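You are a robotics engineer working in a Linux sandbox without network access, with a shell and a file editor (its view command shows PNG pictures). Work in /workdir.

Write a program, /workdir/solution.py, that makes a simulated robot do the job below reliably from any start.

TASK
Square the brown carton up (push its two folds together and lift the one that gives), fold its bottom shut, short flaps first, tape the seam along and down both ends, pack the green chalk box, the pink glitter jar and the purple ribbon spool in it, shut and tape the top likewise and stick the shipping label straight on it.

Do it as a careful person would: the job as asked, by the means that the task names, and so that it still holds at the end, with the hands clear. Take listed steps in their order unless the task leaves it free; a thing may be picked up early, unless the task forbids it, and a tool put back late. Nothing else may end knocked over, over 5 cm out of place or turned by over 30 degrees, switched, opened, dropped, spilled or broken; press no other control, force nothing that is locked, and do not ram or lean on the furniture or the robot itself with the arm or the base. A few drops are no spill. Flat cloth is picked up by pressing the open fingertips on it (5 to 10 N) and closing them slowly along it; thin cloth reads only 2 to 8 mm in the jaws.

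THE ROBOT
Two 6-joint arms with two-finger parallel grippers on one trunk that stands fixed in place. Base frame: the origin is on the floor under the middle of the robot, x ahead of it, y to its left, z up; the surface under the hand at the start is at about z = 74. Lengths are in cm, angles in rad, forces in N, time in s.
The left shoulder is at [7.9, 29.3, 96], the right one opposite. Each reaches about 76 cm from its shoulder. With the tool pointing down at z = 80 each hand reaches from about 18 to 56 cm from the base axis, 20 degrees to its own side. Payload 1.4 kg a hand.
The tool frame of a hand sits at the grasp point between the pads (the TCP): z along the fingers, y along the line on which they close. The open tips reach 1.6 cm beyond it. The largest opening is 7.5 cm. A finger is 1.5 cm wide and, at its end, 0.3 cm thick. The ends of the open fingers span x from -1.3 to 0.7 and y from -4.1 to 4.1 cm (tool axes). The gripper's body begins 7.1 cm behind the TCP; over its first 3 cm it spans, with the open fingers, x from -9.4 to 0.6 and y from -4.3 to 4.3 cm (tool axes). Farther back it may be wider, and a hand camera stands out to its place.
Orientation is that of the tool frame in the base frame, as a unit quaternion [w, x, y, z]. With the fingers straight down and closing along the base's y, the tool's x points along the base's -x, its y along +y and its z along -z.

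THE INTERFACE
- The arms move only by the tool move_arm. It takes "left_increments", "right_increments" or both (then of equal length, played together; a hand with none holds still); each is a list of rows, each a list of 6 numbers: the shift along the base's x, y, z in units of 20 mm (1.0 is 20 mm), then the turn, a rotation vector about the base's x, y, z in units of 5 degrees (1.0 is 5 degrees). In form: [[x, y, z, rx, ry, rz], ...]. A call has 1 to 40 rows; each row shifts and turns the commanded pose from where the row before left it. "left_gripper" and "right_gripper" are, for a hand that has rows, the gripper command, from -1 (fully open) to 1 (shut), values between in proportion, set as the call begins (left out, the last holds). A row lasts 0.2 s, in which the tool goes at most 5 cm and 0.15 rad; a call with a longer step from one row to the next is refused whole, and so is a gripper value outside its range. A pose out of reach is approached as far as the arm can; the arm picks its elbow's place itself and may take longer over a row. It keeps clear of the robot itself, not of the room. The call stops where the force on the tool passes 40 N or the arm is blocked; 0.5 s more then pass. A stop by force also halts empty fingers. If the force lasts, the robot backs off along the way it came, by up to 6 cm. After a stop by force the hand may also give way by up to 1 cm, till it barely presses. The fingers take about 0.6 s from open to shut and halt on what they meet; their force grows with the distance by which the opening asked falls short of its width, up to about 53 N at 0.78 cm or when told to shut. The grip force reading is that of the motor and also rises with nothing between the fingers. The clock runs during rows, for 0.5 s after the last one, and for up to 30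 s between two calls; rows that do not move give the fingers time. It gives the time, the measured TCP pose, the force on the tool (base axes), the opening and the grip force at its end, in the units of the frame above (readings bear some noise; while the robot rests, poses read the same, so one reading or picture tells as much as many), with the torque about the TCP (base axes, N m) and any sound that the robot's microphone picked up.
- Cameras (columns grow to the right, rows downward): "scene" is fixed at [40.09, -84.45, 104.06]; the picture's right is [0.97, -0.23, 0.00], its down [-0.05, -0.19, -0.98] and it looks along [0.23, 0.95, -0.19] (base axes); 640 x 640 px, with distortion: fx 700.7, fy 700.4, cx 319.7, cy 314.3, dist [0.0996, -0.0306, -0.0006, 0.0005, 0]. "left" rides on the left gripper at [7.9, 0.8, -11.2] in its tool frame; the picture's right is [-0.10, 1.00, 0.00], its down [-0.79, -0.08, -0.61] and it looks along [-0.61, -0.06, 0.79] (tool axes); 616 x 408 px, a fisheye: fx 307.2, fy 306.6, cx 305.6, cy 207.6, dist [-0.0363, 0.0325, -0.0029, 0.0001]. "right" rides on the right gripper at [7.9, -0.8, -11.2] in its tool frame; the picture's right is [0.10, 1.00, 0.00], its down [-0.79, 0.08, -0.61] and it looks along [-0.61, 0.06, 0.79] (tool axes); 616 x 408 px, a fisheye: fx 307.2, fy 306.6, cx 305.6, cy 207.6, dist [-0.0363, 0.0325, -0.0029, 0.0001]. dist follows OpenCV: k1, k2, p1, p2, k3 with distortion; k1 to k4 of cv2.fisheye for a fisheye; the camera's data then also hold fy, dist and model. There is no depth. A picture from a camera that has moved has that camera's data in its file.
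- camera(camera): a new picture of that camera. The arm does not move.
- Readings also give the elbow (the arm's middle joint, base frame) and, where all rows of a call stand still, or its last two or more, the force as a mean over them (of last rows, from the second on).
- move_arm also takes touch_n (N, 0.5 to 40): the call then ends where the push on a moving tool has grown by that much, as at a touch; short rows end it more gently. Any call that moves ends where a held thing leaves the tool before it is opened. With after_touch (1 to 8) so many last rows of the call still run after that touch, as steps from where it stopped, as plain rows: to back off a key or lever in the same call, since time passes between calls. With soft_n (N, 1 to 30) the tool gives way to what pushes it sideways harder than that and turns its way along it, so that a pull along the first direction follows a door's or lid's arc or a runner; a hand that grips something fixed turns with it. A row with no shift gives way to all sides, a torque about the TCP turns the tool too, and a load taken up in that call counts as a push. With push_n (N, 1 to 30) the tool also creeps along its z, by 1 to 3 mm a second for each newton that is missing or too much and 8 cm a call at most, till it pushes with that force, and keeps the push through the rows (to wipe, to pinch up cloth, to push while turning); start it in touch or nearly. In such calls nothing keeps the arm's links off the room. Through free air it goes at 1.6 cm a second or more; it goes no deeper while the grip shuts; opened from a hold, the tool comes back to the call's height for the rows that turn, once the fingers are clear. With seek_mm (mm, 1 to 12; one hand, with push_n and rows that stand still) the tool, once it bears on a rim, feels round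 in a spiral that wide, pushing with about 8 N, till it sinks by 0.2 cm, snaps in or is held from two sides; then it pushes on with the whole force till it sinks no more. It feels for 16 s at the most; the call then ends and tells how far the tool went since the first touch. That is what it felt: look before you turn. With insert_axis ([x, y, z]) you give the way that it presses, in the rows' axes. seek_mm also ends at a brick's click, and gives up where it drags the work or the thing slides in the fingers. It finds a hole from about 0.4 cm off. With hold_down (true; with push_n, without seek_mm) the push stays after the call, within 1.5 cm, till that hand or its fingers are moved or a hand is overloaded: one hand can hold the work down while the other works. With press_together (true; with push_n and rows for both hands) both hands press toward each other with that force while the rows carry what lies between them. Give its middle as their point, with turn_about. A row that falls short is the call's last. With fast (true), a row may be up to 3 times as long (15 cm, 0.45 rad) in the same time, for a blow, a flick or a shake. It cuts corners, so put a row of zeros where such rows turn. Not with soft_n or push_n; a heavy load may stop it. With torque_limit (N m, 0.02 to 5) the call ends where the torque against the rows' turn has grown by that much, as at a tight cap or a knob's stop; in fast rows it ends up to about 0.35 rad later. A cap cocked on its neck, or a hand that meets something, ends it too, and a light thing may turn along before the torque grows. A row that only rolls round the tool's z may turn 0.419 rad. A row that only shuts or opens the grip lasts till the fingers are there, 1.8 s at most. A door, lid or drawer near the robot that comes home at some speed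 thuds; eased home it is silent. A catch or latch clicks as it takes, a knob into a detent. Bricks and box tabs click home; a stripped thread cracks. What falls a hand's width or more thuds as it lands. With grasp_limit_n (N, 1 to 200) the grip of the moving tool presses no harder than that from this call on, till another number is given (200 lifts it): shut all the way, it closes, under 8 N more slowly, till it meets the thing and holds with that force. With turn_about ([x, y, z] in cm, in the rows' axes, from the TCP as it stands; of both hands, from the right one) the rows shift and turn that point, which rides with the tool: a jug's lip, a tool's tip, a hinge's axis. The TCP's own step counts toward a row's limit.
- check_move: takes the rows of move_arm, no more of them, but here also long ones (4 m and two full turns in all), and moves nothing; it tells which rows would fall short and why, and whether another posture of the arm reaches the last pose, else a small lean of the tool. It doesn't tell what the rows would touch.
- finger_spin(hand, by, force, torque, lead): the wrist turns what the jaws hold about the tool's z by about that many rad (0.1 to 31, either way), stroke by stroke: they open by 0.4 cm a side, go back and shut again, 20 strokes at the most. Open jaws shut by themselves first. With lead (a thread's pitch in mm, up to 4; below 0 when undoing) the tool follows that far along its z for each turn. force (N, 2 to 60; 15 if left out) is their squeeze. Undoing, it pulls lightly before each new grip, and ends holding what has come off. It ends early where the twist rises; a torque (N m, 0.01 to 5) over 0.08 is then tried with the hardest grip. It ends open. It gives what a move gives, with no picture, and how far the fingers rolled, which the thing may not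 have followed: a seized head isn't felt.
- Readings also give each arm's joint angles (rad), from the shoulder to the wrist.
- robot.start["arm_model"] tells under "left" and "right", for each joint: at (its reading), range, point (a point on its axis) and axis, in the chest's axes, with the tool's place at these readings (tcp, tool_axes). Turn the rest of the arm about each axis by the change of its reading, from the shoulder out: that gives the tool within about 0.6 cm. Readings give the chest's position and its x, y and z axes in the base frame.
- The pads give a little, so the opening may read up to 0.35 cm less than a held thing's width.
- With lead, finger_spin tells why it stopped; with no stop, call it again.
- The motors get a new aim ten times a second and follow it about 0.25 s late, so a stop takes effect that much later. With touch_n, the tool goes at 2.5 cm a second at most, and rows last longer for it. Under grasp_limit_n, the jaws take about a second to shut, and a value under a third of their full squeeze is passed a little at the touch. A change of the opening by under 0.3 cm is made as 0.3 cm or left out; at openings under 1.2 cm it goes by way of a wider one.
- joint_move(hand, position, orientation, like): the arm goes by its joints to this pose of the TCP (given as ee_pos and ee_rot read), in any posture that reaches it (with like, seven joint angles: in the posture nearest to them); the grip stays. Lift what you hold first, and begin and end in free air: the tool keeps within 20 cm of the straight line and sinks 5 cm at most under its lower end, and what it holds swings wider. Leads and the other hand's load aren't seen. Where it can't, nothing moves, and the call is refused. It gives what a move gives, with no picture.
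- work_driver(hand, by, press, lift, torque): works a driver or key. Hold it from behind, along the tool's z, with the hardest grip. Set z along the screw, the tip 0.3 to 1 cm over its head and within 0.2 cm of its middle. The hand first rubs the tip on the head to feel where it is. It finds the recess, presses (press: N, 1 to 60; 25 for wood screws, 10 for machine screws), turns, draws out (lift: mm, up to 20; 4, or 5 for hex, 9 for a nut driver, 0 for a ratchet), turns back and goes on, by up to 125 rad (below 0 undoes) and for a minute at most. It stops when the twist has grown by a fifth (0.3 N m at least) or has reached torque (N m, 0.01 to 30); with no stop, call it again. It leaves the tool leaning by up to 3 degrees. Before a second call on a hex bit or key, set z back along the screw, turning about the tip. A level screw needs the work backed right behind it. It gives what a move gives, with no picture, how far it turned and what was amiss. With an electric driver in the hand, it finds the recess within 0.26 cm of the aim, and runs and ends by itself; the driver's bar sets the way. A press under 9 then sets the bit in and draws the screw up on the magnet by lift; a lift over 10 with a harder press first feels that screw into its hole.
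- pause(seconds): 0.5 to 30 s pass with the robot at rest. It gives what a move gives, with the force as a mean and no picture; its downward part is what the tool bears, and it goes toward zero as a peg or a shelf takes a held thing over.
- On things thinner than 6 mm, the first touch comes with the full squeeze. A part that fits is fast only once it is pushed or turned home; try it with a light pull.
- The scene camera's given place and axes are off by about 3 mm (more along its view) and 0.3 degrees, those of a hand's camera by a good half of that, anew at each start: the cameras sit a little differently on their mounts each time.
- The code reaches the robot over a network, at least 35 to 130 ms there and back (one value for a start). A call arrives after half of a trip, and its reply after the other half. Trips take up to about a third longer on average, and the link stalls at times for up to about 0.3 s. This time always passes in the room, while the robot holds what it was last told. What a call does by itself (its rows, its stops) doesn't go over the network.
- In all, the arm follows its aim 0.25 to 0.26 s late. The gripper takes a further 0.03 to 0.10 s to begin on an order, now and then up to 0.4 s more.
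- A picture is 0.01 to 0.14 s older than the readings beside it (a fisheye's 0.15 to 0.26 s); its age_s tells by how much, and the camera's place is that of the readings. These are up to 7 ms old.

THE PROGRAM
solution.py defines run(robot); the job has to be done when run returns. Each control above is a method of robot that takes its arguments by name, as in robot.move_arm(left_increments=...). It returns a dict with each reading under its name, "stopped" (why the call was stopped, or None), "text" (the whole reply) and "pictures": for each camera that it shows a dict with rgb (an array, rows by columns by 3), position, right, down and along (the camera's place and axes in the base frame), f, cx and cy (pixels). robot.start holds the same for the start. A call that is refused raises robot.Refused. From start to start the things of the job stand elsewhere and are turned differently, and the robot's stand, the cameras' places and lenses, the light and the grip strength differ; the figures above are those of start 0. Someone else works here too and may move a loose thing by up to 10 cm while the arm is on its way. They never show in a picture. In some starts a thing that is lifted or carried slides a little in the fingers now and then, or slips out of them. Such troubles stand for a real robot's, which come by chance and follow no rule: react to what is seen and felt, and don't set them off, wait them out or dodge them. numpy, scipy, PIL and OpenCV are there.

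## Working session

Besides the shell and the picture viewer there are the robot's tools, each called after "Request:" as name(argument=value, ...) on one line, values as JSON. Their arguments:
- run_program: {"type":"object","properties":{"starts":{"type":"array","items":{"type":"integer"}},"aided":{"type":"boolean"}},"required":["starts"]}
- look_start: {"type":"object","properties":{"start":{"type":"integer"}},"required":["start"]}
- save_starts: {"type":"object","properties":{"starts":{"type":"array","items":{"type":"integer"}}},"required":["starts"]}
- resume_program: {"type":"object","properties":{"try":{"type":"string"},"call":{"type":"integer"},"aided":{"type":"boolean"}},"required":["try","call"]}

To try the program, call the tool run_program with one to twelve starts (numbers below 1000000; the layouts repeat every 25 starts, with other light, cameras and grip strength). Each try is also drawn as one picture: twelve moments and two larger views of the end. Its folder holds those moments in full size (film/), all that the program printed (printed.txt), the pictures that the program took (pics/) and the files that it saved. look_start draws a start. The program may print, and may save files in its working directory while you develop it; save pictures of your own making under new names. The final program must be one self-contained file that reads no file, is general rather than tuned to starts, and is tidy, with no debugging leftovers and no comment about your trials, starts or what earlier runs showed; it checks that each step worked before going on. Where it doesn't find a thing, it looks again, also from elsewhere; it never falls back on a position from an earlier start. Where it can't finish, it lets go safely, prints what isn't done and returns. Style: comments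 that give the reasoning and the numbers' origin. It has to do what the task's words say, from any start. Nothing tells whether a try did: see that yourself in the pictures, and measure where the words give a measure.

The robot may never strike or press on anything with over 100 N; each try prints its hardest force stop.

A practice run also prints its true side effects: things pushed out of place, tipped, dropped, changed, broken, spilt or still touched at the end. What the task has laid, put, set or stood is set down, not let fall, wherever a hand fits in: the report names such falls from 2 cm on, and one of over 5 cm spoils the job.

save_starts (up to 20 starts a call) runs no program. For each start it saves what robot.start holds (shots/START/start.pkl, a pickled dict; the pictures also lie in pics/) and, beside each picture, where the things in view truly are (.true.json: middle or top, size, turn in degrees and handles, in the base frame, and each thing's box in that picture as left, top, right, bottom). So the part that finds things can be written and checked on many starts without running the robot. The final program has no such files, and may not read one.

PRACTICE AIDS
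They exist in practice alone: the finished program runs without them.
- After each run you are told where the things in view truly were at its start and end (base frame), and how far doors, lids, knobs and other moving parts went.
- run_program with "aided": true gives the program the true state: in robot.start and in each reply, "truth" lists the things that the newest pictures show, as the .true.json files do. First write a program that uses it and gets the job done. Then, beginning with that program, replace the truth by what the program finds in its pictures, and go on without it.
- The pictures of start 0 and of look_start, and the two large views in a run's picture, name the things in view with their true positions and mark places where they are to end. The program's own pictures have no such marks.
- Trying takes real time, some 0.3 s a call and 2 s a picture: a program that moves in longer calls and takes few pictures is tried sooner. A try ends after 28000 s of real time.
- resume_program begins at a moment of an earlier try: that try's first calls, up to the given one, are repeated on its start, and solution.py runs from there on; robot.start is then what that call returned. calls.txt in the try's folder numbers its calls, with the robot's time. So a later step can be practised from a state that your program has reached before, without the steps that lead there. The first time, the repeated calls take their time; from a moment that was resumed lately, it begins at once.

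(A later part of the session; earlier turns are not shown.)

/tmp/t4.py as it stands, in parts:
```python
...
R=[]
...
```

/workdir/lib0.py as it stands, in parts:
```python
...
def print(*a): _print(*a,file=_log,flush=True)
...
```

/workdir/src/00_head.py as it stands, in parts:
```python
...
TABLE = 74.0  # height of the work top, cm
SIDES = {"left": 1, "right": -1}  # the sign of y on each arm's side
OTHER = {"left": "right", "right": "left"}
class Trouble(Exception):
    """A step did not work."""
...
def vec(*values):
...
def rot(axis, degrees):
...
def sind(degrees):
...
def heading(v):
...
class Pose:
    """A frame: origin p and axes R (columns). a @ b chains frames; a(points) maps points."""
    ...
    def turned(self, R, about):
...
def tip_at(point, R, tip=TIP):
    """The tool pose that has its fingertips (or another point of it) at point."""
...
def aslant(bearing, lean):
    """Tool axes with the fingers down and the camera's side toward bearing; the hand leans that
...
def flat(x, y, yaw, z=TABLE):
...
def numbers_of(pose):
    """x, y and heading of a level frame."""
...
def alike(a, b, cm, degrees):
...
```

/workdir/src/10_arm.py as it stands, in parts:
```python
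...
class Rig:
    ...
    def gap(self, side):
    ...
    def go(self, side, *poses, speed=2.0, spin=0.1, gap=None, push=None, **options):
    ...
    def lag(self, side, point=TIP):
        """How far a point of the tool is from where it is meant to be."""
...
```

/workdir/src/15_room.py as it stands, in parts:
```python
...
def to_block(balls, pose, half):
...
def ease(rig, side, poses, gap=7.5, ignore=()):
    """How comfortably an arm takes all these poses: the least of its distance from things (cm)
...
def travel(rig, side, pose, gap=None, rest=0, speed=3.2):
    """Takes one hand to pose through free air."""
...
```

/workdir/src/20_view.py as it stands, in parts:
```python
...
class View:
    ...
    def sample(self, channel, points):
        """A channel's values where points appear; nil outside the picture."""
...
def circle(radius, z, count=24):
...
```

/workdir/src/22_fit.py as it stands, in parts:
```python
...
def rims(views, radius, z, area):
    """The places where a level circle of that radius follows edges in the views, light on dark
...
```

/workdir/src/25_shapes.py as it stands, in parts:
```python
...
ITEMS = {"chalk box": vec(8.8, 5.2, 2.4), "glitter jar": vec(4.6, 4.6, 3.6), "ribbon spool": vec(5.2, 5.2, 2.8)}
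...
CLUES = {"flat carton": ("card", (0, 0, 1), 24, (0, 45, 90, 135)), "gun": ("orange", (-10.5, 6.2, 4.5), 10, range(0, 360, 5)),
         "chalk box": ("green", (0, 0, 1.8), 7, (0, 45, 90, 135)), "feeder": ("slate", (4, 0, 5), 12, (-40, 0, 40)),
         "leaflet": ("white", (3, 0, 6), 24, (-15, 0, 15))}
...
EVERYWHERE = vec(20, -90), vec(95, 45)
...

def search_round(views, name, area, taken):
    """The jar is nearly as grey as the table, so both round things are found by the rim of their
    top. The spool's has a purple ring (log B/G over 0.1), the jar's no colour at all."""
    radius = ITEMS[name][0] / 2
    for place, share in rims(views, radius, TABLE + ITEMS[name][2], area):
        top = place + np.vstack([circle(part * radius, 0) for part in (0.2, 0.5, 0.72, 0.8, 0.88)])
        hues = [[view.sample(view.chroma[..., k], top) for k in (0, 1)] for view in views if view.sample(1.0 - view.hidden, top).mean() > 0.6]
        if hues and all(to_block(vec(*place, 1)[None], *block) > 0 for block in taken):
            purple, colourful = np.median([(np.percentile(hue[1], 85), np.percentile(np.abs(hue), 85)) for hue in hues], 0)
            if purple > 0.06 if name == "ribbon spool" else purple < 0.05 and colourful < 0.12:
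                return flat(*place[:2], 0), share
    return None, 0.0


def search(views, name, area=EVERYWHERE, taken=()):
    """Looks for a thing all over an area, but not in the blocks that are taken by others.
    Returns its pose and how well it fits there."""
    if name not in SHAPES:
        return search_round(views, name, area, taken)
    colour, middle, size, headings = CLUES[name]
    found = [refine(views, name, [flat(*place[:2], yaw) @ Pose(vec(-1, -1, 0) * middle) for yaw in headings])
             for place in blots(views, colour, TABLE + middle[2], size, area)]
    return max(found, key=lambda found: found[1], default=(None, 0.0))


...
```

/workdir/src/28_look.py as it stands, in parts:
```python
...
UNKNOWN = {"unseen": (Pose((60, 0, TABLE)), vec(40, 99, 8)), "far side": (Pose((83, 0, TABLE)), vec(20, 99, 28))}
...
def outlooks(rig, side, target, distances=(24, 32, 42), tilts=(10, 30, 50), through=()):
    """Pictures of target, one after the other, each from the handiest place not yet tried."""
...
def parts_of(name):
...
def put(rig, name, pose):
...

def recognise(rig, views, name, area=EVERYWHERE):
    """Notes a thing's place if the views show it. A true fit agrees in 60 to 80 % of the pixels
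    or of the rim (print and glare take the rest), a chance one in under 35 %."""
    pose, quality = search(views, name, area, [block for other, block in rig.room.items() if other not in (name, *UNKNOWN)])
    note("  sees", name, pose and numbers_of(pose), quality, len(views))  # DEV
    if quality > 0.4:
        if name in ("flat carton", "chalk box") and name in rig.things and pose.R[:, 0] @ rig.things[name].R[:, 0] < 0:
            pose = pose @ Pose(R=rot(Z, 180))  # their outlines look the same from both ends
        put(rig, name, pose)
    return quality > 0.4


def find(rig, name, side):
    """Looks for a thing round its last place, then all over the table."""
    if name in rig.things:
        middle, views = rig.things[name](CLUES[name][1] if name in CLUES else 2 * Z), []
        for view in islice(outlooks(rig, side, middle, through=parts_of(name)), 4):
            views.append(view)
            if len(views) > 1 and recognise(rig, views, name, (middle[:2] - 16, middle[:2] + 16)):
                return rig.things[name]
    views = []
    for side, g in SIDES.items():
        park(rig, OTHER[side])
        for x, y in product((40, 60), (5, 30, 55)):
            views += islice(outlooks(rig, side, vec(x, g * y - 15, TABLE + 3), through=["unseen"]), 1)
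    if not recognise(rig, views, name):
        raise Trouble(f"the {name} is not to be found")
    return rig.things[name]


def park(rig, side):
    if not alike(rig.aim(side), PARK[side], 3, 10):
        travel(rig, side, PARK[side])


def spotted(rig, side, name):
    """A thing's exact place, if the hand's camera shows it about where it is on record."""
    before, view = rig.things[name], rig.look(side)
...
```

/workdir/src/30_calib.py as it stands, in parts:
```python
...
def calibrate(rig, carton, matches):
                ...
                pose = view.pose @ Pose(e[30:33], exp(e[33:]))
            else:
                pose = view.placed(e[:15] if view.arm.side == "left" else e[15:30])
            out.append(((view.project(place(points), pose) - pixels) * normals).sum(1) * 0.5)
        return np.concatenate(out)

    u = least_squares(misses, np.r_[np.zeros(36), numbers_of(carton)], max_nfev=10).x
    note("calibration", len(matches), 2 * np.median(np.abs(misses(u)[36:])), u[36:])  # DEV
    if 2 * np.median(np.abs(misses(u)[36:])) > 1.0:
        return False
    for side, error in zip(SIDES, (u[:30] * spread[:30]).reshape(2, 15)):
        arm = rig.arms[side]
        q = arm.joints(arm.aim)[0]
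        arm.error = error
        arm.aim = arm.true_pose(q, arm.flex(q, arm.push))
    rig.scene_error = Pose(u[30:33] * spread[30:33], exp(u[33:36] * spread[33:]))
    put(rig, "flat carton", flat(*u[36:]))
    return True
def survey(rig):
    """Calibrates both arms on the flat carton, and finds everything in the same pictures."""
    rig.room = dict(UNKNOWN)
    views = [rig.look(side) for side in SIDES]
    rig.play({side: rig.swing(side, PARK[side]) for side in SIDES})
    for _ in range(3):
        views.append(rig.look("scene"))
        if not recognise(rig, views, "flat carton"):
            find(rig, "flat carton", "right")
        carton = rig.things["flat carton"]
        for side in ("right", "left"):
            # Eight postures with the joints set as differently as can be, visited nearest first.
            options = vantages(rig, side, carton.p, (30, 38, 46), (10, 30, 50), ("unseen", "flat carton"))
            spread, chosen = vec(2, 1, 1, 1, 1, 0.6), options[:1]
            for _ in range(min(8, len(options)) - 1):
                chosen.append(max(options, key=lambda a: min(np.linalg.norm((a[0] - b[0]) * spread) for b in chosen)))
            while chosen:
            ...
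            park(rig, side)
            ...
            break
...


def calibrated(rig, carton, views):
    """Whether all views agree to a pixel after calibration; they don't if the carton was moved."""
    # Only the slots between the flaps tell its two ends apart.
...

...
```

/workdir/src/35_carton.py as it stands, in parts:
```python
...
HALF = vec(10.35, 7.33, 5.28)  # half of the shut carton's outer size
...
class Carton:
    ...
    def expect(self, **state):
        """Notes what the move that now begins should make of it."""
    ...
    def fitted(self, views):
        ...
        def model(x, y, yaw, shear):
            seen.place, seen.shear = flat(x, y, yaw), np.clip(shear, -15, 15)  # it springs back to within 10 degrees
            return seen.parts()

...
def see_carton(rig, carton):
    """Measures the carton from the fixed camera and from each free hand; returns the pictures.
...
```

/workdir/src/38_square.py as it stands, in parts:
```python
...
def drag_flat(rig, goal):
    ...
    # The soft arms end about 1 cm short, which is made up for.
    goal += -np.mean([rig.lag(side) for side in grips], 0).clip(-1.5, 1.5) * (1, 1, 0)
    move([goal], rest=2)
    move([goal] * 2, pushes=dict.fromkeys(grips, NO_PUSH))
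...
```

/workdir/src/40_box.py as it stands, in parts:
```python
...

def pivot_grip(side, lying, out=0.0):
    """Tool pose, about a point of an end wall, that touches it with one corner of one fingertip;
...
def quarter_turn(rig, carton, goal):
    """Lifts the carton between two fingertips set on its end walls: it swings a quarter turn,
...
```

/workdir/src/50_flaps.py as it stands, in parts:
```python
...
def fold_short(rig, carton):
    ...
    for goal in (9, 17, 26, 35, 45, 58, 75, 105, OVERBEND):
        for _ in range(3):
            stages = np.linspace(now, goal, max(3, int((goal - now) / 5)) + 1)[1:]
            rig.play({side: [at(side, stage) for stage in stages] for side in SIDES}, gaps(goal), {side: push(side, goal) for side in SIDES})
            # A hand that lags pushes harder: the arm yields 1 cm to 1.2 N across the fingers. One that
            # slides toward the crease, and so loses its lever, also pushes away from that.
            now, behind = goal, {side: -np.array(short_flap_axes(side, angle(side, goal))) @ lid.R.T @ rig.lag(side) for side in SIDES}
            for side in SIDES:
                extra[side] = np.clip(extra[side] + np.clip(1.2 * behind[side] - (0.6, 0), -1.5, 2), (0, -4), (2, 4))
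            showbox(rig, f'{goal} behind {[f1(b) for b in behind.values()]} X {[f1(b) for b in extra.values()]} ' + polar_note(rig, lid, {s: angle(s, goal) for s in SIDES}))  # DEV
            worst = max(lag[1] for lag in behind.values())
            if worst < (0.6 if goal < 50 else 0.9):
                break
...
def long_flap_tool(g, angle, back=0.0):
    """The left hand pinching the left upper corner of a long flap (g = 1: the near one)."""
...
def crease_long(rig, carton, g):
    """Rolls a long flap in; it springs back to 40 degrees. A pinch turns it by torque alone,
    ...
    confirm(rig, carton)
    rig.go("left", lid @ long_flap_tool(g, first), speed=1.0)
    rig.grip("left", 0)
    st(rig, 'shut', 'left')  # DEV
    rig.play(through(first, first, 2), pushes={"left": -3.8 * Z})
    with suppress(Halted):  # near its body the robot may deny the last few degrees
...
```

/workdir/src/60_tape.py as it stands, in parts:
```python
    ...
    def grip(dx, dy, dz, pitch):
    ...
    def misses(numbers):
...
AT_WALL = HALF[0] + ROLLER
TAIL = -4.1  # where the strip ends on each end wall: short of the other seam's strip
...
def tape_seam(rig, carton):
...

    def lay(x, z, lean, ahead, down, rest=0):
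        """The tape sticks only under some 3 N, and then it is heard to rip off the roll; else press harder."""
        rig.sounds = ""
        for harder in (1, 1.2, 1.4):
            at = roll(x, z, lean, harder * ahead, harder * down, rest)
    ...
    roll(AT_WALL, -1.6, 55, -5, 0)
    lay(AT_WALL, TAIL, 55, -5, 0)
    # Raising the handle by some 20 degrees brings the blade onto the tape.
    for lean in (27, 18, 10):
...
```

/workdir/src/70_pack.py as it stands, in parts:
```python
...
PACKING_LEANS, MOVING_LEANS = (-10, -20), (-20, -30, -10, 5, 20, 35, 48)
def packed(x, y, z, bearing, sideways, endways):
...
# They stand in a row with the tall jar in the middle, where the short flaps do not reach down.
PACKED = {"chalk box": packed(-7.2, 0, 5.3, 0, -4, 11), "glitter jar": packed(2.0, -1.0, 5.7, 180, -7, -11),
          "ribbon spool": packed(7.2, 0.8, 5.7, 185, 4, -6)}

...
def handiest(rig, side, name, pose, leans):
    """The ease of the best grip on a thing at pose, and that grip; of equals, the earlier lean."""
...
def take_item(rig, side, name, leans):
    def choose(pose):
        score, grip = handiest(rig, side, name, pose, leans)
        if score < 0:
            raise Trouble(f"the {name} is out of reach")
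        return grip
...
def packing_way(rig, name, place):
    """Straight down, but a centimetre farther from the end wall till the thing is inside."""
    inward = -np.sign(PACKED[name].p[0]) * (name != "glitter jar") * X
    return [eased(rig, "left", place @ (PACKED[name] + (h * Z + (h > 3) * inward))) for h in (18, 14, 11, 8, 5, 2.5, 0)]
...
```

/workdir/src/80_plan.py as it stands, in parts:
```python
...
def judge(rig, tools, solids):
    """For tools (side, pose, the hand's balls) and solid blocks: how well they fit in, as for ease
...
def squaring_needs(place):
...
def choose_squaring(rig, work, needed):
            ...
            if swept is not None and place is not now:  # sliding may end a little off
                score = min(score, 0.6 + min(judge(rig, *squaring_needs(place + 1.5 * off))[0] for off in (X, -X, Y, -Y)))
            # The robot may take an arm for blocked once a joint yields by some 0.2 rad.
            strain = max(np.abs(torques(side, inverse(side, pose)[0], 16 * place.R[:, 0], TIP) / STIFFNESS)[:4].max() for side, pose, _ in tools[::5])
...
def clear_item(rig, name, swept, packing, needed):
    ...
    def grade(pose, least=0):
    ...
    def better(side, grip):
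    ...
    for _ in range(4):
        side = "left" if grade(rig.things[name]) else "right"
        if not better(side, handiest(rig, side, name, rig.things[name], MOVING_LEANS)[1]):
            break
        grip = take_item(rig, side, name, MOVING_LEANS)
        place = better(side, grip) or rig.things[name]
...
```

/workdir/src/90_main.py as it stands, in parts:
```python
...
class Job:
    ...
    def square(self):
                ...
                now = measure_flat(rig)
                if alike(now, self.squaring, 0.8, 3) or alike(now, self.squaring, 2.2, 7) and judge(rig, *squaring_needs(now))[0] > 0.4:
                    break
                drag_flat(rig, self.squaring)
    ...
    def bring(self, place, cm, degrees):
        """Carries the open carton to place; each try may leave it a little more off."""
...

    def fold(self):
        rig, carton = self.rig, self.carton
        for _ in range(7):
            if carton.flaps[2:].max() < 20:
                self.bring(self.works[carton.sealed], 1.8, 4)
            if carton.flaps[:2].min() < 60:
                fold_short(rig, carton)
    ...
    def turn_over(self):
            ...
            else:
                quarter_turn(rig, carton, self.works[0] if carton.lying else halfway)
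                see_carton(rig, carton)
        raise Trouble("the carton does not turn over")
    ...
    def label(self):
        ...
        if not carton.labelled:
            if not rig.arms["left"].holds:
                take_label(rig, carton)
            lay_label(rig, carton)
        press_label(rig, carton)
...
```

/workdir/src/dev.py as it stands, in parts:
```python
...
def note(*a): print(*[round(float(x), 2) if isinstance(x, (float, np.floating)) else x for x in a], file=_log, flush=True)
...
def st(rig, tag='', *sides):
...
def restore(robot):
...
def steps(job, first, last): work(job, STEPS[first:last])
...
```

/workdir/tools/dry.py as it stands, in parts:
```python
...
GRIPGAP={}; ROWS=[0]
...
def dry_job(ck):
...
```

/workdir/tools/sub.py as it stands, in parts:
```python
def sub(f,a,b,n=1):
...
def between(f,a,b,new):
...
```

```bash
cd /workdir; cut -c1-200 runs/110_start158/log.txt | sed -n '/===== 7/,/===== 8/p' | grep -vE '^      err'; for d in runs/109* runs/110*; do echo -n "$(basename $d): "; sed -n '/===== 7/,/===== 8/p' $d/log.txt | grep -E ' in box .* in hand' | awk '{ if ($NF>10) printf "%s (%s %s %s t%s from %s) ", $1,$5,$6,$7,$9,z; z=$7}'; echo; done
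```

```text
===== 7 pack it
  confirm [-0.   0.   0.8] 0.98 0.97
  #333 SEE 41.8 -6.1 86.7 S sh 0 (0 0 0 5) q 0.95 | err -0.2 0.4 -0.1 -0 wall 89.1 B -,90,90,90 T 0,0,1,0
  confirm [-0.1  0.4 -0.4] 0.96 0.95
  #346 SEE 38.2 -1.9 50.9 S sh -0 (0 0 0 0) q 0.93 | err -0.3 0.1 -0.1 -1 wall 89.1 B -,90,90,90 T 0,0,1,0
  hover 349 chalk box [-0.6 -0.5  1.6] 0.73
  hover 355 chalk box [-0.2 -0.1  0.4] 0.83
#356 chalk box l tip 45.0 26.2 74.5 lag -0.2 0.4 -0.4 (0 0 1) F (0 0 2) g 5.17
    chalk box in box 23.5 12.5 1.2 tilt 0 in hand -2.3 -1.5 0.5
#364 in l tip 34.0 -7.7 77.9 lag 0.4 0.1 0.2 (0 0 1) F (0 2 1) g 5.17
  #364  box 38.0 -2.1 79.2 yaw 50 z (0 0 10) wall 89.1 B 90,90,90,90 T -,0,1,0
    chalk box in box -4.3 0.1 4.1 tilt 8 in hand -2.6 0.5 0.9
    chalk box in box -4.4 -0.0 1.9 tilt 0 in hand -6.1 2.0 19.1
  #371 SEE 38.5 -1.8 49.8 S sh -2 (0 0 0 0) q 0.93 | err -0.5 0.2 -0.1 0 wall 89.1 B 90,90,90,- T 0,0,1,0
  hover 374 glitter jar [ 0.5 -0.   0. ] 0.48
  hover 380 glitter jar [ 0.1 -0.   0. ] 0.43
#381 glitter jar l tip 37.5 14.6 75.9 lag -0.1 -0.1 -0.1 (0 0 0) F (-1 1 2) g 4.47
    glitter jar in box 12.3 11.9 1.8 tilt 0 in hand -0.0 0.9 1.7
#389 in l tip 40.9 -1.2 78.9 lag 0.1 -0.4 0.8 (0 -1 0) F (-1 1 3) g 4.47
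  #389  box 38.0 -2.1 79.2 yaw 50 z (0 0 10) wall 89.1 B 90,-,-,90 T 0,0,1,0
    glitter jar in box 2.0 -0.7 4.7 tilt 8 in hand -0.6 -1.0 1.6
    glitter jar in box 5.6 -2.0 3.0 tilt 88 in hand -0.5 -2.0 18.9
  #396 SEE 38.2 -2.0 49.9 S sh -1 (0 0 0 0) q 0.92 | err -0.2 0.1 -0.1 0 wall 89.1 B 90,90,90,- T 0,0,1,0
  hover 399 ribbon spool [1.5 0.3 0. ] 0.64
  sees ribbon spool [37.3 30.5  0. ] 0.79 2
  hover 405 ribbon spool [ 0.1 -0.   0. ] 0.63
  hover 411 ribbon spool [ 0.2 -0.3  0. ] 0.55
#412 ribbon spool l tip 37.1 30.6 74.9 lag -0.4 -0.0 -0.3 (0 0 0) F (1 0 1) g 4.97
    ribbon spool in box 23.9 23.1 1.3 tilt 0 in hand -0.5 -1.7 1.0
#420 in l tip 42.3 4.2 79.6 lag 0.1 0.0 1.5 (0 0 0) F (-1 0 6) g 4.97
  #420  box 38.0 -2.1 79.2 yaw 50 z (0 0 10) wall 89.1 B 90,-,-,90 T 0,0,1,0
    ribbon spool in box 7.3 1.8 6.2 tilt 4 in hand -0.2 -1.2 1.1
    ribbon spool in box 7.0 3.9 3.3 tilt 90 in hand -2.1 -4.8 17.9
  #427 SEE 38.2 -1.9 49.9 S sh -1 (0 0 0 0) q 0.92 | err -0.2 0.1 -0.1 0 wall 89.1 B 90,90,90,- T 0,0,1,0
CKPT 8 427 863.1
===== 8 fold its top
109_start150: chalk (-4.9 -0.0 1.9 t0 from 4.3) glitter (1.7 -1.3 2.4 t3 from 4.1) ribbon (7.1 0.8 2.1 t0 from 4.7) 
109_start151: chalk (-4.4 -0.2 1.9 t0 from 4.9) glitter (2.2 -0.9 2.5 t4 from 4.5) ribbon (6.9 1.2 2.2 t0 from 5.2) 
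109_start156: chalk (-4.7 -0.4 1.9 t0 from 4.8) glitter (2.1 -1.8 2.4 t7 from 5.0) ribbon (7.0 1.3 2.2 t0 from 4.7) 
109_start160: chalk (-5.0 0.1 1.9 t0 from 4.4) glitter (1.9 -1.0 2.4 t6 from 3.9) ribbon (7.0 0.8 2.2 t0 from 4.8) 
109_start161: chalk (-4.6 -0.3 1.9 t0 from 4.3) glitter (4.3 -0.2 3.0 t87 from 4.7) ribbon (7.3 0.9 3.3 t90 from 6.5) 
109_start165: chalk (-4.9 -0.3 1.9 t0 from 3.9) glitter (2.0 -1.1 2.4 t7 from 3.9) ribbon (6.9 1.5 2.2 t0 from 4.2) 
109_start166: chalk (-5.0 -0.0 1.9 t0 from 4.3) glitter (1.6 -1.2 2.4 t3 from 4.5) ribbon (7.2 1.3 2.2 t0 from 4.9) 
109_start167: chalk (-4.9 -0.7 1.9 t0 from 4.8) glitter (1.7 -1.5 2.4 t3 from 4.6) ribbon (7.0 1.2 2.2 t0 from 4.9) 
109_start168: chalk (-5.5 0.1 1.9 t0 from 4.0) glitter (1.5 -1.3 2.4 t6 from 4.1) ribbon (7.2 1.3 2.1 t0 from 5.0) 
109_start170: chalk (-5.1 -0.2 1.9 t0 from 4.6) glitter (2.1 -1.7 3.1 t40 from 4.8) ribbon (7.3 0.7 2.2 t0 from 4.8) 
109_start171: chalk (-5.3 -0.9 1.9 t0 from 4.7) glitter (2.3 -1.0 2.4 t7 from 4.0) ribbon (6.9 1.5 2.2 t0 from 4.1) 
109_start174: chalk (-4.9 -0.5 1.9 t0 from 4.5) glitter (1.8 -1.4 2.4 t6 from 4.2) ribbon (7.1 1.5 2.2 t0 from 4.2) 
110_start152: 
110_start153: chalk (-4.9 0.4 1.8 t0 from 4.2) glitter (1.9 -0.9 2.3 t7 from 4.4) ribbon (7.2 1.4 2.1 t0 from 4.5) 
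110_start154: chalk (-4.4 -0.2 1.9 t0 from 4.5) glitter (2.3 -1.6 2.4 t8 from 4.7) ribbon (7.0 1.1 2.2 t0 from 4.5) 
110_start155: 
110_start157: 
110_start158: chalk (-4.4 -0.0 1.9 t0 from 4.1) glitter (5.6 -2.0 3.0 t88 from 4.7) ribbon (7.0 3.9 3.3 t90 from 6.2) 
110_start159: 
110_start162: chalk (-4.9 -0.3 1.9 t0 from 4.3) glitter (1.7 -1.0 2.4 t3 from 4.1) ribbon (6.7 1.3 2.2 t0 from 4.6) 
110_start163: chalk (-4.9 -0.2 1.9 t0 from 4.8) glitter (1.8 -1.1 2.4 t3 from 4.4) ribbon (7.2 1.2 2.2 t0 from 5.1) 
110_start164: chalk (-4.9 0.2 1.9 t0 from 4.7) glitter (1.9 -1.2 2.4 t7 from 4.2) ribbon (7.2 1.3 2.2 t0 from 4.2) 
110_start169: chalk (-5.4 -0.1 1.9 t0 from 4.1) glitter (1.3 -1.9 2.4 t5 from 4.6) ribbon (6.8 0.6 2.2 t0 from 4.7) 
110_start172: chalk (-5.4 0.4 1.9 t0 from 4.3) glitter (2.1 -0.7 2.4 t7 from 3.6) ribbon (6.9 1.8 2.2 t0 from 4.5) 
```

```bash
cd /workdir; cat > /tmp/e.py <<'EOF'
exec(open('/workdir/tools/sub.py').read())
# jar
between('25_shapes.py','def search_round(','def search(views','''def search_round(views, name, area, taken):
    """The jar is nearly as grey as the table, so both round things are found by the rim of their
    top. The spool's has a purple ring (log B/G over 0.1), the jar's no colour at all; a ring
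    printed on the leaflet is lighter and yellower than that."""
    radius = ITEMS[name][0] / 2
    for place, share in rims(views, radius, TABLE + ITEMS[name][2], area):
        top = place + np.vstack([circle(part * radius, 0) for part in (0.2, 0.5, 0.72, 0.8, 0.88)])
        looks = [[view.sample(channel, top) for channel in (view.light, *view.chroma.transpose(2, 0, 1))]
                 for view in views if view.sample(1.0 - view.hidden, top).mean() > 0.6]
        if looks and all(to_block(vec(*place, radius - 0.5)[None], *block) > 0 for block in taken):
            light, purple, colourful = np.median([(np.median(light), np.percentile(blue, 85), np.percentile(np.abs([red, blue]), 85))
                                                  for light, red, blue in looks], 0)
            if purple > 0.06 if name == "ribbon spool" else purple < 0.05 and colourful < 0.12 and (light < 1.1 or purple > -0.035):
                return flat(*place[:2], 0), share
    return None, 0.0


''')
between('28_look.py','def recognise(','def park(','''def recognise(rig, views, name, area=EVERYWHERE):
    """Notes a thing's place if the views show it. A true fit agrees in 60 to 80 % of the pixels
    or of the rim (print and glare take the rest), a chance one in under 35 %. A doubtful find
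    from afar is looked at from near by."""
    pose, quality = search(views, name, area, [block for other, block in rig.room.items() if other not in (name, *UNKNOWN)])
    note("  sees", name, pose and numbers_of(pose), quality, len(views))  # DEV
    if quality <= 0.4:
        return area is EVERYWHERE and quality > 0.25 and look_near(rig, name, "left" if pose.p[1] > -15 else "right", pose)
    if name in ("flat carton", "chalk box") and name in rig.things and pose.R[:, 0] @ rig.things[name].R[:, 0] < 0:
        pose = pose @ Pose(R=rot(Z, 180))  # their outlines look the same from both ends
    put(rig, name, pose)
    return True


def look_near(rig, name, side, pose):
    middle, views = pose(CLUES[name][1] if name in CLUES else 2 * Z), []
    for view in islice(outlooks(rig, side, middle, through=(*parts_of(name), *UNKNOWN)), 4):
        views.append(view)
        if len(views) > 1 and recognise(rig, views, name, (middle[:2] - 16, middle[:2] + 16)):
            return True
    return False


def find(rig, name, side):
    """Looks for a thing round its last place, then all over the table."""
    if name not in rig.things or not look_near(rig, name, side, rig.things[name]):
        views = []
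        for side, g in SIDES.items():
            park(rig, OTHER[side])
            for x, y in product((40, 60), (5, 30, 55)):
                views += islice(outlooks(rig, side, vec(x, g * y - 15, TABLE + 3), through=UNKNOWN), 1)
        if not recognise(rig, views, name):
            raise Trouble(f"the {name} is not to be found")
    return rig.things[name]


''')
# calibration
sub('30_calib.py','''    if 2 * np.median(np.abs(misses(u)[36:])) > 1.0:
''','''    if 2 * np.median(np.abs(misses(u)[36:])) > 0.7:  # pixels; a sound fit leaves about 0.45
''')
sub('30_calib.py','''    rig.room = dict(UNKNOWN)
''','''    rig.room, rig.scene_error = dict(UNKNOWN), Pose()
''')
sub('30_calib.py','Whether all views agree to a pixel after calibration','Whether all views agree after calibration')
# squaring place
sub('90_main.py','''                if alike(now, self.squaring, 0.8, 3) or alike(now, self.squaring, 2.2, 7) and judge(rig, *squaring_needs(now))[0] > 0.4:
''','''                if alike(now, self.squaring, 2.2, 7) and judge(rig, *squaring_needs(now))[0] > (0.1 if alike(now, self.squaring, 0.8, 3) else 0.4):
''')
sub('80_plan.py','''                score = min(score, 0.6 + min(judge(rig, *squaring_needs(place + 1.5 * off))[0] for off in (X, -X, Y, -Y)))
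''','''                ends = [place + 1.5 * off for off in (X, -X, Y, -Y)] + [place @ Pose(R=rot(Z, off)) for off in (4, -4)]
                score = min(score, 0.6 + min(judge(rig, *squaring_needs(end))[0] for end in ends))
''')
sub('38_square.py','''    goal += -np.mean([rig.lag(side) for side in grips], 0).clip(-1.5, 1.5) * (1, 1, 0)
''','''    for side in grips:
        grips[side] += -rig.lag(side).clip(-1.5, 1.5) * (1, 1, 0) @ goal.R
''')
# which hand moves a thing
sub('80_plan.py','''        side = "left" if grade(rig.things[name]) else "right"
        if not better(side, handiest(rig, side, name, rig.things[name], MOVING_LEANS)[1]):
            break
''','''        ways = {side: handiest(rig, side, name, rig.things[name], MOVING_LEANS) for side in SIDES}
        side = "left" if ways["left"][0] > min(0.3, ways["right"][0]) else "right"
        if not better(side, ways[side][1]):
            break
''')
sub('70_pack.py','''        if score < 0:
''','''        if score < -0.4:  # the balls round the hand are that much too large
''')
sub('70_pack.py','''PACKED = {"chalk box": packed(-7.2, 0, 5.3, 0, -4, 11), "glitter jar": packed(2.0, -1.0, 5.7, 180, -7, -11),
          "ribbon spool": packed(7.2, 0.8, 5.7, 185, 4, -6)}''','''PACKED = {"chalk box": packed(-7.7, 0, 5.3, 0, -4, 11), "glitter jar": packed(2.3, -1.2, 5.7, 180, -7, -11),
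          "ribbon spool": packed(7.3, 1.0, 5.7, 185, 4, -6)}''')
sub('70_pack.py','''    """Straight down, but a centimetre farther from the end wall till the thing is inside."""
    inward = -np.sign(PACKED[name].p[0]) * (name != "glitter jar") * X''','''    """Straight down, but 1.4 cm farther from the end wall till the thing is inside."""
    inward = -1.4 * np.sign(PACKED[name].p[0]) * (name != "glitter jar") * X''')
# shear
sub('35_carton.py','''            seen.place, seen.shear = flat(x, y, yaw), np.clip(shear, -15, 15)  # it springs back to within 10 degrees
''','''            most = 3 if self.sealed or self.taped else 15  # it springs back to within 10 degrees; tape holds it square
            seen.place, seen.shear = flat(x, y, yaw), np.clip(shear, -most, most)
''')
# crease pinch
sub('50_flaps.py','''    rig.go("left", lid @ long_flap_tool(g, first), speed=1.0)
    rig.grip("left", 0)
    st(rig, 'shut', 'left')  # DEV
''','''    for _ in range(3):
        rig.go("left", lid @ long_flap_tool(g, first), speed=1.0)
        rig.grip("left", 0)
        st(rig, 'shut', 'left')  # DEV
        if rig.gap("left") > 0.12:  # the card reads 0.25
            break
        rig.grip("left", 5.0)
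        lid = lid @ Pose(-1.2 * X)
    else:
        raise Trouble("missed a long flap")
''')
# tape
sub('60_tape.py','''    def lay(x, z, lean, ahead, down, rest=0):
        """The tape sticks only under some 3 N, and then it is heard to rip off the roll; else press harder."""
        rig.sounds = ""
        for harder in (1, 1.2, 1.4):''','''    def lay(x, z, lean, ahead, down, rest=0, presses=(1, 1.2, 1.4)):
        """The tape sticks only under some 3 N, and then it is heard to rip off the roll; else press harder."""
        rig.sounds = ""
        for harder in presses:''')
sub('60_tape.py','''    lay(AT_WALL, TAIL, 55, -5, 0)
''','''    lay(AT_WALL, TAIL, 55, -5, 0, presses=(1, 1.15))  # any harder would push the carton from under the brace
''')
# nudge
sub('40_box.py','''def pivot_grip(''','''def nudge(rig, carton, turn):
    """Turns the standing carton by that angle, with a fingertip on its near wall 9 cm from the middle.
    Its radius of gyration being 7.3 cm, it pivots about a point 6 cm to the other side."""
    def tool(out):
        return carton.place @ tip_at(vec(-9 * np.sign(turn), HALF[1] + out, 8), aslant(90, 50))

    park(rig, "left")
    travel(rig, "right", tool(3), gap=0)
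    rig.go("right", tool(-15 * sind(abs(turn))), speed=0.5, rest=1)
    rig.go("right", tool(3))
    carton.expect(place=carton.place.turned(rot(Z, turn), carton.place(6 * np.sign(turn) * X)))


def pivot_grip(''')
sub('90_main.py','''    def fold(self):
        rig, carton = self.rig, self.carton
        for _ in range(7):
            if carton.flaps[2:].max() < 20:
                self.bring(self.works[carton.sealed], 1.8, 4)
''','''    def align(self):
        """With its long flaps bent the carton cannot be carried, but pushed back to its heading."""
        for _ in range(3):
            turn = heading(self.carton.place.R.T @ self.works[self.carton.sealed].R[:, 0])
            if abs(turn) < 8:
                return
            nudge(self.rig, self.carton, np.clip(turn, -20, 20))
            see_carton(self.rig, self.carton)

    def fold(self):
        rig, carton = self.rig, self.carton
        for _ in range(7):
            if carton.flaps[2:].max() < 20:
                self.bring(self.works[carton.sealed], 1.8, 4)
            else:
                self.align()
''')
sub('90_main.py','''            else:
                quarter_turn(rig''','''            else:
                if not carton.lying:
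                    self.align()
                quarter_turn(rig''')
sub('90_main.py','''            if not rig.arms["left"].holds:
                take_label''','''            if not rig.arms["left"].holds:
                self.align()
                take_label''')
EOF
python3 /tmp/e.py; sed -n 1,112p src/00_head.py; cat src/75_label.py
```

```text
"""Square, tape, pack, seal and label a shipping carton with two soft arms."""
from contextlib import suppress
from copy import copy
from itertools import islice, product

import cv2
import numpy as np
from scipy.ndimage import gaussian_filter, map_coordinates, maximum_filter, uniform_filter
from scipy.optimize import least_squares, minimize
from scipy.spatial.distance import cdist
from scipy.spatial.transform import Rotation

TABLE = 74.0  # height of the work top, cm
SIDES = {"left": 1, "right": -1}  # the sign of y on each arm's side
OTHER = {"left": "right", "right": "left"}


class Trouble(Exception):
    """A step did not work."""


class NoWay(Trouble):
    """An arm cannot get to a pose from where it is."""


class Halted(Trouble):
    """The robot ended a move early: it met something, or lost what it held."""


# ---------------------------------------------------------------- geometry

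def vec(*values):
    return np.array(values, float)


X, Y, Z = np.eye(3)
NO_PUSH = np.zeros(3)
DOWN = np.diag([-1.0, 1.0, -1.0])  # fingers down, closing along the base's y


def unit(v):
    v = np.asarray(v, float)
    return v / np.linalg.norm(v)


def exp(v):
    """Rotation matrix of a rotation vector (rad)."""
    return cv2.Rodrigues(np.asarray(v, float).copy())[0]


def log(R):
    return Rotation.from_matrix(R).as_rotvec()


def rot(axis, degrees):
    return exp(unit(axis) * np.radians(degrees))


def sind(degrees):
    return np.sin(np.radians(degrees))


def cosd(degrees):
    return np.cos(np.radians(degrees))


def heading(v):
    return np.degrees(np.arctan2(v[1], v[0]))


def wrap(degrees, period=360.0):
    return (degrees + period / 2) % period - period / 2


def axes(z, x=None, y=None):
    """Tool orientation with the fingers along z, and x (or y) as near as can be to the one given."""
    z = unit(z)
    if x is not None:
        x = unit(x - z * (x @ z))
        return np.column_stack([x, np.cross(z, x), z])
    y = unit(y - z * (y @ z))
    return np.column_stack([np.cross(y, z), y, z])


class Pose:
    """A frame: origin p and axes R (columns). a @ b chains frames; a(points) maps points."""

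    def __init__(self, p=(0, 0, 0), R=np.eye(3)):
        self.p, self.R = np.array(p, float), np.array(R, float)

    def __matmul__(self, other):
        return Pose(self(other.p), self.R @ other.R)

    def __call__(self, points):
        return np.asarray(points, float) @ self.R.T + self.p

    def __add__(self, shift):
        return Pose(self.p + shift, self.R)

    def inv(self):
        return Pose(-self.R.T @ self.p, self.R.T)

    def turned(self, R, about):
        return Pose(about + R @ (self.p - about), R @ self.R)

    def toward(self, other, t):
        return Pose(self.p + t * (other.p - self.p), exp(t * log(other.R @ self.R.T)) @ self.R)


TIP = vec(-0.1, 0, 1.6)  # middle of the shut fingertips in the tool frame




# ---------------------------------------------------------------- the label

LABEL_Y = 3.4  # beside the seam, as on the leaflet
PINCH, DROOP = 3.2, 25  # from the label's middle to where it is held, and the degrees by which it then hangs down
SLANTS = 0, 15, -15, 30, -30, 38, 45, -45, 52, -60


def label_grip(slant):
    """The left hand, in the frame of the point where it pinches the label flat, slant degrees off the label's length."""
    return tip_at(np.zeros(3), rot(Y, 15) @ rot(Z, slant) @ axes(X, y=Z))


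def pinched(x, y, z):
    """That point over the carton, the label hanging toward the right end."""
    return Pose((x, y, z), rot(Z, 180))


def thumb(x, z):
    return tip_at(vec(x, LABEL_Y, z), aslant(150, 30), EDGE)


def label_at(views, carton, pinch, droop):
    """How far the label is from where it should be, if it is meant to reach out from the frame pinch and to
    droop so many degrees: a pose in that frame, or None if it is not there. In the arms' shadow it is as
    grey as the table, so only that part of it counts which is seen against the carton."""
    def model(x, y, yaw):
        return [((pinch @ Pose((x, y, 0), rot(Z, yaw) @ rot(Y, droop)))(LABEL * (1, 1, 0) + PINCH * X), "paper")]

    for view in views:
        outline = cv2.convexHull(view.project(carton.middle()(cuboid(0.4 - HALF, HALF - 0.4))).astype(np.int32))
        within = cv2.fillConvexPoly(np.zeros_like(view.hidden), outline, 1) > view.hidden
        view.tints["paper"] = within * np.clip(3 - 16 * np.linalg.norm(view.chroma, axis=2), -1, 1).astype(np.float32)
    (x, y, yaw), quality = fit(patches_of(views, pinch(PINCH * X), 9), model, [np.zeros(3)], vec(1, 1, 8))
    note("  label seen", x, y, yaw, quality)  # DEV
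    return Pose((x, y, 0), rot(Z, yaw)) if quality > 0.6 and np.hypot(x, y) < 4 else None


def peeling_way(feeder, slant):
    """The left hand before the label, round it, and as it draws it off."""
    tool = feeder @ Pose((-PINCH, 0, 7.5)) @ label_grip(slant)
    return [tool + -5 * tool.R[:, 2], tool] + [tool + feeder.R @ by for by in (vec(-4, 0, 1.5), vec(-9, 0, 5.5))]


def peelings(rig):
    """For each slant, the ease of taking the label but for the carton, and the balls that the arm takes up."""
    for slant in SLANTS:
        way = peeling_way(rig.things["feeder"], slant)
        if min(rig.margin("left", pose) for pose in way) > 0:
            yield (slant, ease(rig, "left", way, 2.5, [*rig.room, "other arm"]),
                   np.vstack([arm_balls("left", inverse("left", pose)[0], hand_balls(2.5)) for pose in way]))


def best_peeling(rig, options, place):
    """The ease and the slant of the best of them beside the carton at place, on which the same grip
    must lay the label; of equals, the straightest."""
    laying = place @ pinched(PINCH, LABEL_Y, 2 * HALF[2] + 4)
    return max(((min(0.8, score, to_block(swept, place + HALF[2] * Z, HALF) / 2, 4 * rig.margin("left", laying @ label_grip(slant))), slant)
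                for slant, score, swept in options), key=lambda option: option[0], default=(-9, 0))


def take_label(rig, carton):
    """Pinches the end that stands out over the feeder's peeling edge, and draws the label off."""
    park(rig, "right")
    feeder = find(rig, "feeder", "left")
    slant = best_peeling(rig, peelings(rig), carton.place)[1]
    before, around, *off = peeling_way(feeder, slant)
    travel(rig, "left", before, gap=3.8)
    rig.settle("left")
    for back in (0, 0.6, 1.2):
        rig.go("left", around + -back * feeder.R[:, 0], speed=0.8, rest=2)
        rig.settle("left", within=0.4)
        rig.grip("left", 0)
        st(rig, f'label {slant}', 'left'); showlabel(rig, rig.things["feeder"])  # DEV
        if rig.gap("left") < 0.15:  # with the feeder's edge between them, the jaws read 0.35 cm
            break
        rig.grip("left", 2.5)
    else:
        raise Trouble("the fingers catch on the feeder")
    arm = rig.arms["left"]
    arm.holds = "label", label_grip(slant)
    arm.held = placed(label_grip(slant).inv(), np.array([(2.5, 0, -1, 3.5), (5.5, 0, -3, 3.5)]))
    rig.go("left", *off, speed=0.5)


def dab(rig, top, x):
    """Presses the label down with the right hand's fingertips: wiping would drag the carton along."""
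    travel(rig, "right", eased(rig, "right", top @ thumb(x, 3)), gap=3.0)
    rig.go("right", top @ thumb(x, 0), speed=0.6)
    rig.play({"right": [top @ thumb(x, 0)] * 3}, pushes={"right": -6 * Z}, rest=2)


def end_dab(rig):
    rig.play({"right": [rig.aim("right")] * 2}, pushes={"right": NO_PUSH})
    rise(rig, "right", 3, speed=0.7)


def lay_label(rig, carton):
    """Lays the label's hanging end on the carton, pins it with the right hand and lets go of the other end."""
    top, arm = carton.top(), rig.arms["left"]
    grip = arm.holds[1]

    def at(x, z):
        return top @ pinched(x, LABEL_Y - 0.3, z)

    travel(rig, "left", at(2.8, 7) @ grip)
    rig.settle("left")
    confirm(rig, carton)
    views = islice(outlooks(rig, "right", top(vec(-1, LABEL_Y, 4)), (26, 33), (20, 40), ["carton"]), 3)
    off = next(filter(None, (label_at([view], carton, rig.where("left") @ grip.inv(), DROOP) for view in views)), None)
    showlabel(rig, top)  # DEV
    if not off:
        arm.empty()
        raise Trouble("the label is not in the fingers")
    if not alike(off, Pose(), 0.8, 3):  # more than the measure's own error
        grip = off.inv() @ grip
        rig.go("left", at(2.8, 7) @ grip, speed=0.5)
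    confirm(rig, carton)
    rig.go("left", at(2.8, 3.5) @ grip, at(3.1, 1.2) @ grip, speed=0.45, rest=2)
    showlabel(rig, top)  # DEV
    arm.empty()
    carton.labelled = True
    dab(rig, top, -3.5)
    rig.grip("left", 1.5)
    rig.go("left", at(8, 2) @ grip, speed=0.5)
    end_dab(rig)
    park(rig, "left")


def press_label(rig, carton):
    for x in (0, 3.5):
        dab(rig, carton.top(), x)
        end_dab(rig)
    showlabel(rig, carton.top())  # DEV
    views = see_carton(rig, carton)
    off = label_at(views, carton, carton.top() @ pinched(PINCH, LABEL_Y, 0), 0)
    if not off:
        carton.labelled = False
        raise Trouble("the label is not on the carton")
    if not alike(off, Pose(), 3, 7):
        print("The label sticks, but not straight.")
```

```bash
cd /workdir; cat tools/dryrun.py; cat tools/exp_all.py; cat src/dev.py | sed -n 95,145p; ./build.py; (LAST=12 timeout 500 python3 tools/dryrun.py 110_start152:1 2>&1 | cut -c1-160 | head -50)
```

```text
exec(open('/workdir/tools/dry.py').read())
import time,traceback
def close_in(rig, side, name, choose, gap, hover=6.0):
    before=rig.things[name]; grip=choose(before)
    travel(rig, side, eased(rig, side, before @ grip + hover * Z), gap=gap, rest=2)
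    rig.go(side,eased(rig,side,before@grip+2.5*Z),eased(rig,side,before@grip))
    if name=='gun': print('   gun grip',f1(grip.p),'%.0f'%np.degrees(np.arcsin(grip.R[0,2])),'eased by %.0f'%np.degrees(np.linalg.norm(log(rig.aim(side).R@(before@grip).R.T))))
    GRIPGAP[side]=ITEMS[name][1] if name in ITEMS else 2.2 if name=='gun' else 0
    return grip
measure_grip=lambda rig: WORK_GRIP
def check_tape(*a): pass
def label_at(*a): return Pose()
def find(rig,name,side): return rig.things[name]
def measure_flat(rig): return rig.things['flat carton']
def confirm_flat(*a): pass
confirm=confirm_flat
def see_carton(rig,carton,sides=SIDES):
    rig.room['carton']=carton.block()
    for s in sides:
        V=vantages(rig,s,carton.middle().p,(37,45),(35,55),['carton'])
        if not V: print('   no vantage',s); continue
        travel(rig,s,min(V,key=lambda o:np.abs(o[0]-rig.arms[s].read).sum())[2])
    return []
Rig.look=lambda self,name: None
_lag=Rig.lag
_send0=Rig.send
def _s(self,*a,**k):
    _send0(self,*a,**k); self.sounds+='rip'+'snap'*('lay' not in [f.name for f in traceback.extract_stack()])
Rig.send=_s
DRY_IGNORE|={'gun','flat carton','carton',*ITEMS}
last=int(os.environ.get('LAST',3))
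for k in sys.argv[1:]:
    t=time.time(); print('==',k); ROWS[0]=0; GRIPGAP.clear()
    if ':' in k: job=dry_job(k); rig=job.rig; first=int(k.split(':')[1])
    else: rig=_rich(pickle.load(open(f'/tmp/stock_{k}.pkl','rb'))); rig.robot=Fake(); rig.sounds=''; job=Job(rig); job.gun_home=rig.things['gun']; upgrade(job); first=1
    try:
        for i in range(first,last):
            if last>3: print('--',STEPS[i][0],ROWS[0])
            GRIPGAP.clear(); STEPS[i][1](job)
    except Trouble as e: print('TROUBLE',e,[f.name for f in traceback.extract_tb(e.__traceback__)])
    print('time %.0f'%(time.time()-t),'rows',ROWS[0])
def experiment(robot):
    job=Job(Rig(Counted(robot))); steps(job,0,12)
    A,B=np.array(A,float),np.array(B,float)
    if len(A)<3 or np.linalg.svd(A-A.mean(0))[1][1]<1: return Pose()
    wall = next((T[n]['now'] if n != 'back wall' else 180 - T[n]['now'] for n in ('left wall', 'right wall', 'back wall') if n in T), 90)
    A=np.column_stack([A[:,0]+A[:,1]*cosd(wall)*-1,A[:,1]*sind(wall),A[:,2]])
    R=Rotation.align_vectors(B-B.mean(0),A-A.mean(0))[0].as_matrix()
    return Pose(B.mean(0)-R@A.mean(0)+OFFSET,R)
def showbox(rig,tag=''):
    if not rig.robot.truth: return
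    b=true_box(rig); note(f'  #{rig.robot.n} {tag} box',f1(b.p),'yaw %.0f'%heading(b.R[:,0]),'z',f0(b.R[:,2]*10),flapstr(rig.robot.truth))
def polar_note(rig,lid,angles):
    out=''
    for s,g in SIDES.items():
        p=lid.inv()(rig.where(s)(vec(0.2,-straddle(s,angles[s])/2,1.6))); u,h=10.17-g*p[0],p[2]+0.4
        out+=' %s(%.0f r%.1f y%.1f)'%(s[0],np.degrees(np.arctan2(u,h)),np.hypot(u,h),p[1])
    return out
def showpivots(rig,pose):
    if not rig.robot.truth: return
    b=true_box(rig); T={'left':vec(-1.3,-2.3,1.6),'right':vec(0.7,-2.3,1.6)}
    note(f'  #{rig.robot.n} z %.1f'%pose.p[2],'box',f1(pose.inv()(b.p)),'yaw %.0f'%wrap(heading(b.R[:,0])-heading(pose.R[:,0]),180),'tilt %.0f'%heading((pose.R.T@b.R[:,2])[[2,1]]),
         *[f'{s[0]} in box {f1(b.inv()(rig.where(s)(T[s])))} lag {f1(pose.R.T@rig.lag(s,T[s]))}' for s in SIDES])
def compare(rig,carton,quality,views):
    b=true_box(rig); m=carton.middle()
    note(f'  #{rig.robot.n} SEE',f1(numbers_of(carton.place)),'LS'[not carton.lying],'sh %.0f'%carton.shear,f0(carton.flaps),'q %.2f'%quality,
         *(('| err',f1(m.inv()(b.p)),'%.0f'%wrap(heading(b.R[:,0])-heading(m.R[:,0]),180),flapstr(rig.robot.truth)) if rig.robot.truth else ()))
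    dump_views(f'see_{rig.robot.n}.pkl',views,carton=carton,truth=rig.robot.truth)
NAMES={'chalk box':'green chalk box','glitter jar':'pink glitter jar','ribbon spool':'purple ribbon spool'}
def showitem(rig,name,side='left'):
    t=rig.robot.truth.get(NAMES[name])
    if t: note('   ',name,'in box',f1(true_box(rig).inv()(vec(*t['centre'])+OFFSET)+5.2*Z),'tilt',t.get('tilt'),'in hand',f1(rig.where(side).inv()(vec(*t['centre'])+OFFSET)))
def showerr(rig,name,now):
    t=rig.robot.truth.get({**NAMES,'gun':'blue tape gun'}[name])
    if t and now is not None:
        c=now((-14.15,5.05,0)) if name=='gun' else now.p
        note('      err',f1((rig.where('right' if name=='gun' else 'left').R.T@((c-vec(*t['centre'])-OFFSET)*(1,1,0)))[:2]),'yaw %.1f'%wrap(heading(now.R[:,0])-t['yaw'],180) if name in SHAPES else '')
def showgun(rig,grip):
    t=rig.robot.truth.get('blue tape gun')
    if t: g=rig.where('right')@grip.inv(); note('    gun centre off',f1(g.inv()(vec(*t['centre'])+OFFSET)-(-14.15,5.05,2.9)),'yaw',t['yaw'],'tilt',t['tilt'])
def showlabel(rig,L):
    t=rig.robot.truth.get('shipping label')
    if t: note(f'  #{rig.robot.n}','label',f1(L.inv()(vec(*t['centre'])+OFFSET)),'yaw',wrap(t['yaw']+90-heading(L.R[:,0]),180),t['tilt'],t['foot_top_z'])
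def trouble_note(e):
    note('TROUBLE', str(e)[:150], [f'{f.name}:{f.line[:40]}' for f in traceback.extract_tb(e.__traceback__)[2:] if f.name not in ('play','_play2','_send2','send','go')])
def step_note(job, what):
    k = [w for w, _ in STEPS].index(what)
    if k == 0 and true_flat(job.rig.robot.ever):
        OFFSET[:] = job.rig.things['flat carton'].p - true_flat(job.rig.robot.ever).p; note('offset', OFFSET)
    checkpoint(str(k + 1), job); note('=====', k + 1, STEPS[k + 1][0] if k < 11 else 'END')
def steps(job, first, last): work(job, STEPS[first:last])
def run(robot):
    try: experiment(robot)
    except Exception as e: note('CRASH', repr(e)[:150]); trouble_note(e)
== 110_start152:1
-- make room 0
  place to fold and tape [ 50.5 -13.  137. ] 1.08
  place to fold and tape [ 51. -16. 137.] 1.15
  place to pack [42.  0. 70.] -0.67
  stand 23 78 right [105, -1]
  place to square the carton [ 48. -16.  92.] 0.86
  moves glitter jar left [48.9  9.9  0. ] [42. 32. 20.] 3
  dry#10 close_in:6  l m=0.90 feeder=0.2
  moves chalk box left [ 66.    2.6 -14.8] [52. 32.  0.] 3
  place to lay the gun [ 67.5 -50.8  36. ] 1.05
-- square the carton 140
-- stand it up 359
  stand 23 78 right [105, -1]
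-- fold its bottom 492
  dry#71 fold_short:66  l m=0.86 arm=0.3
  dry#72 fold_short:66  l m=0.96 arm=-0.5 r m=0.35 arm=0.2
  dry#73 fold_short:66  l m=0.80 arm=-0.7 r m=0.43 arm=0.2
  dry#74 fold_short:82  r m=0.38 arm=-0.8
  dry#75 fold_short:83  r m=0.11 arm=0.1
TROUBLE missed a long flap ['<module>', 'fold', 'crease_long']
time 31 rows 623
```

```bash
cd /workdir; python3 - <<'EOF'
s=open('tools/dryrun.py').read()
s=s.replace("Rig.look=lambda","_crease=crease_long\ndef crease_long(*a):\n    GRIPGAP['left']=0.25; _crease(*a); GRIPGAP.pop('left')\nRig.look=lambda")
open('tools/dryrun.py','w').write(s)
EOF
(LAST=8 timeout 500 python3 tools/dryrun.py 110_start153:6 2>&1 | cut -c1-160 | head -30) & (LAST=12 timeout 500 python3 tools/dryrun.py 110_start158:9 2>&1 | cut -c1-160 | head -30); wait
cat > /tmp/c.py <<'EOF'
exec(open('/workdir/tools/dry.py').read())
job=dry_job('110_start153:6'); rig=job.rig
for x,y in ((46.5,-13),(50,-14.5),(52,-9),(44,-18)):
  for yaw in (115,125,150,160,170):
    turn=137-yaw; place=flat(x,y,yaw)
    def tool(out): return place @ tip_at(vec(-9 * np.sign(turn), HALF[1] + out, 8), aslant(90, 50))
    print(x,y,yaw,[round(ease(rig,'right',[tool(o)],0,['carton','other arm','gun']),1) for o in (3,0,-5)])
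EOF
python3 /tmp/c.py
```

```text
== 110_start158:9
-- tape its top 0
   gun grip -19.0 3.4 2.5 10 eased by 0
-- stick the label on 545
  dry#70 take_label:84  l m=0.46 feeder=-6.4 label=-3.7
  dry#71 lay_label:107  l m=0.54 label=0.3
-- put the gun back 800
   gun grip -21.5 3.4 2.5 10 eased by 0
time 4 rows 890
== 110_start153:6
-- turn it over 0
-- pack it 313
time 6 rows 772
46.5 -13 115 [np.float64(4.2), np.float64(5.2), np.float64(7.2)]
46.5 -13 125 [np.float64(5.7), np.float64(6.7), np.float64(7.6)]
46.5 -13 150 [np.float64(3.7), np.float64(4.2), np.float64(5.5)]
46.5 -13 160 [np.float64(5.4), np.float64(5.5), np.float64(6.2)]
46.5 -13 170 [np.float64(6.4), np.float64(6.7), np.float64(7.2)]
50 -14.5 115 [np.float64(5.6), np.float64(6.7), np.float64(7.6)]
50 -14.5 125 [np.float64(7.3), np.float64(7.6), np.float64(7.6)]
50 -14.5 150 [np.float64(5.1), np.float64(5.6), np.float64(6.8)]
50 -14.5 160 [np.float64(7.0), np.float64(7.1), np.float64(7.6)]
50 -14.5 170 [np.float64(5.8), np.float64(6.6), np.float64(7.0)]
52 -9 115 [np.float64(6.4), np.float64(7.6), np.float64(7.6)]
52 -9 125 [np.float64(7.6), np.float64(7.6), np.float64(7.6)]
52 -9 150 [np.float64(5.9), np.float64(6.7), np.float64(7.6)]
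52 -9 160 [np.float64(7.4), np.float64(7.6), np.float64(7.6)]
52 -9 170 [np.float64(6.7), np.float64(7.0), np.float64(7.5)]
44 -18 115 [np.float64(3.6), np.float64(4.5), np.float64(6.2)]
44 -18 125 [np.float64(5.4), np.float64(6.1), np.float64(7.5)]
44 -18 150 [np.float64(3.2), np.float64(3.4), np.float64(4.2)]
44 -18 160 [np.float64(5.3), np.float64(5.1), np.float64(5.2)]
44 -18 170 [np.float64(3.3), np.float64(5.1), np.float64(6.7)]
```

```bash
cd /workdir; cat > exp.py <<'EOF'
def experiment(robot):
    job=restore(robot); steps(job,6,7)
EOF
./build.py exp.py 110_start153:6
```

```text
resume 110_start153 call 294
```

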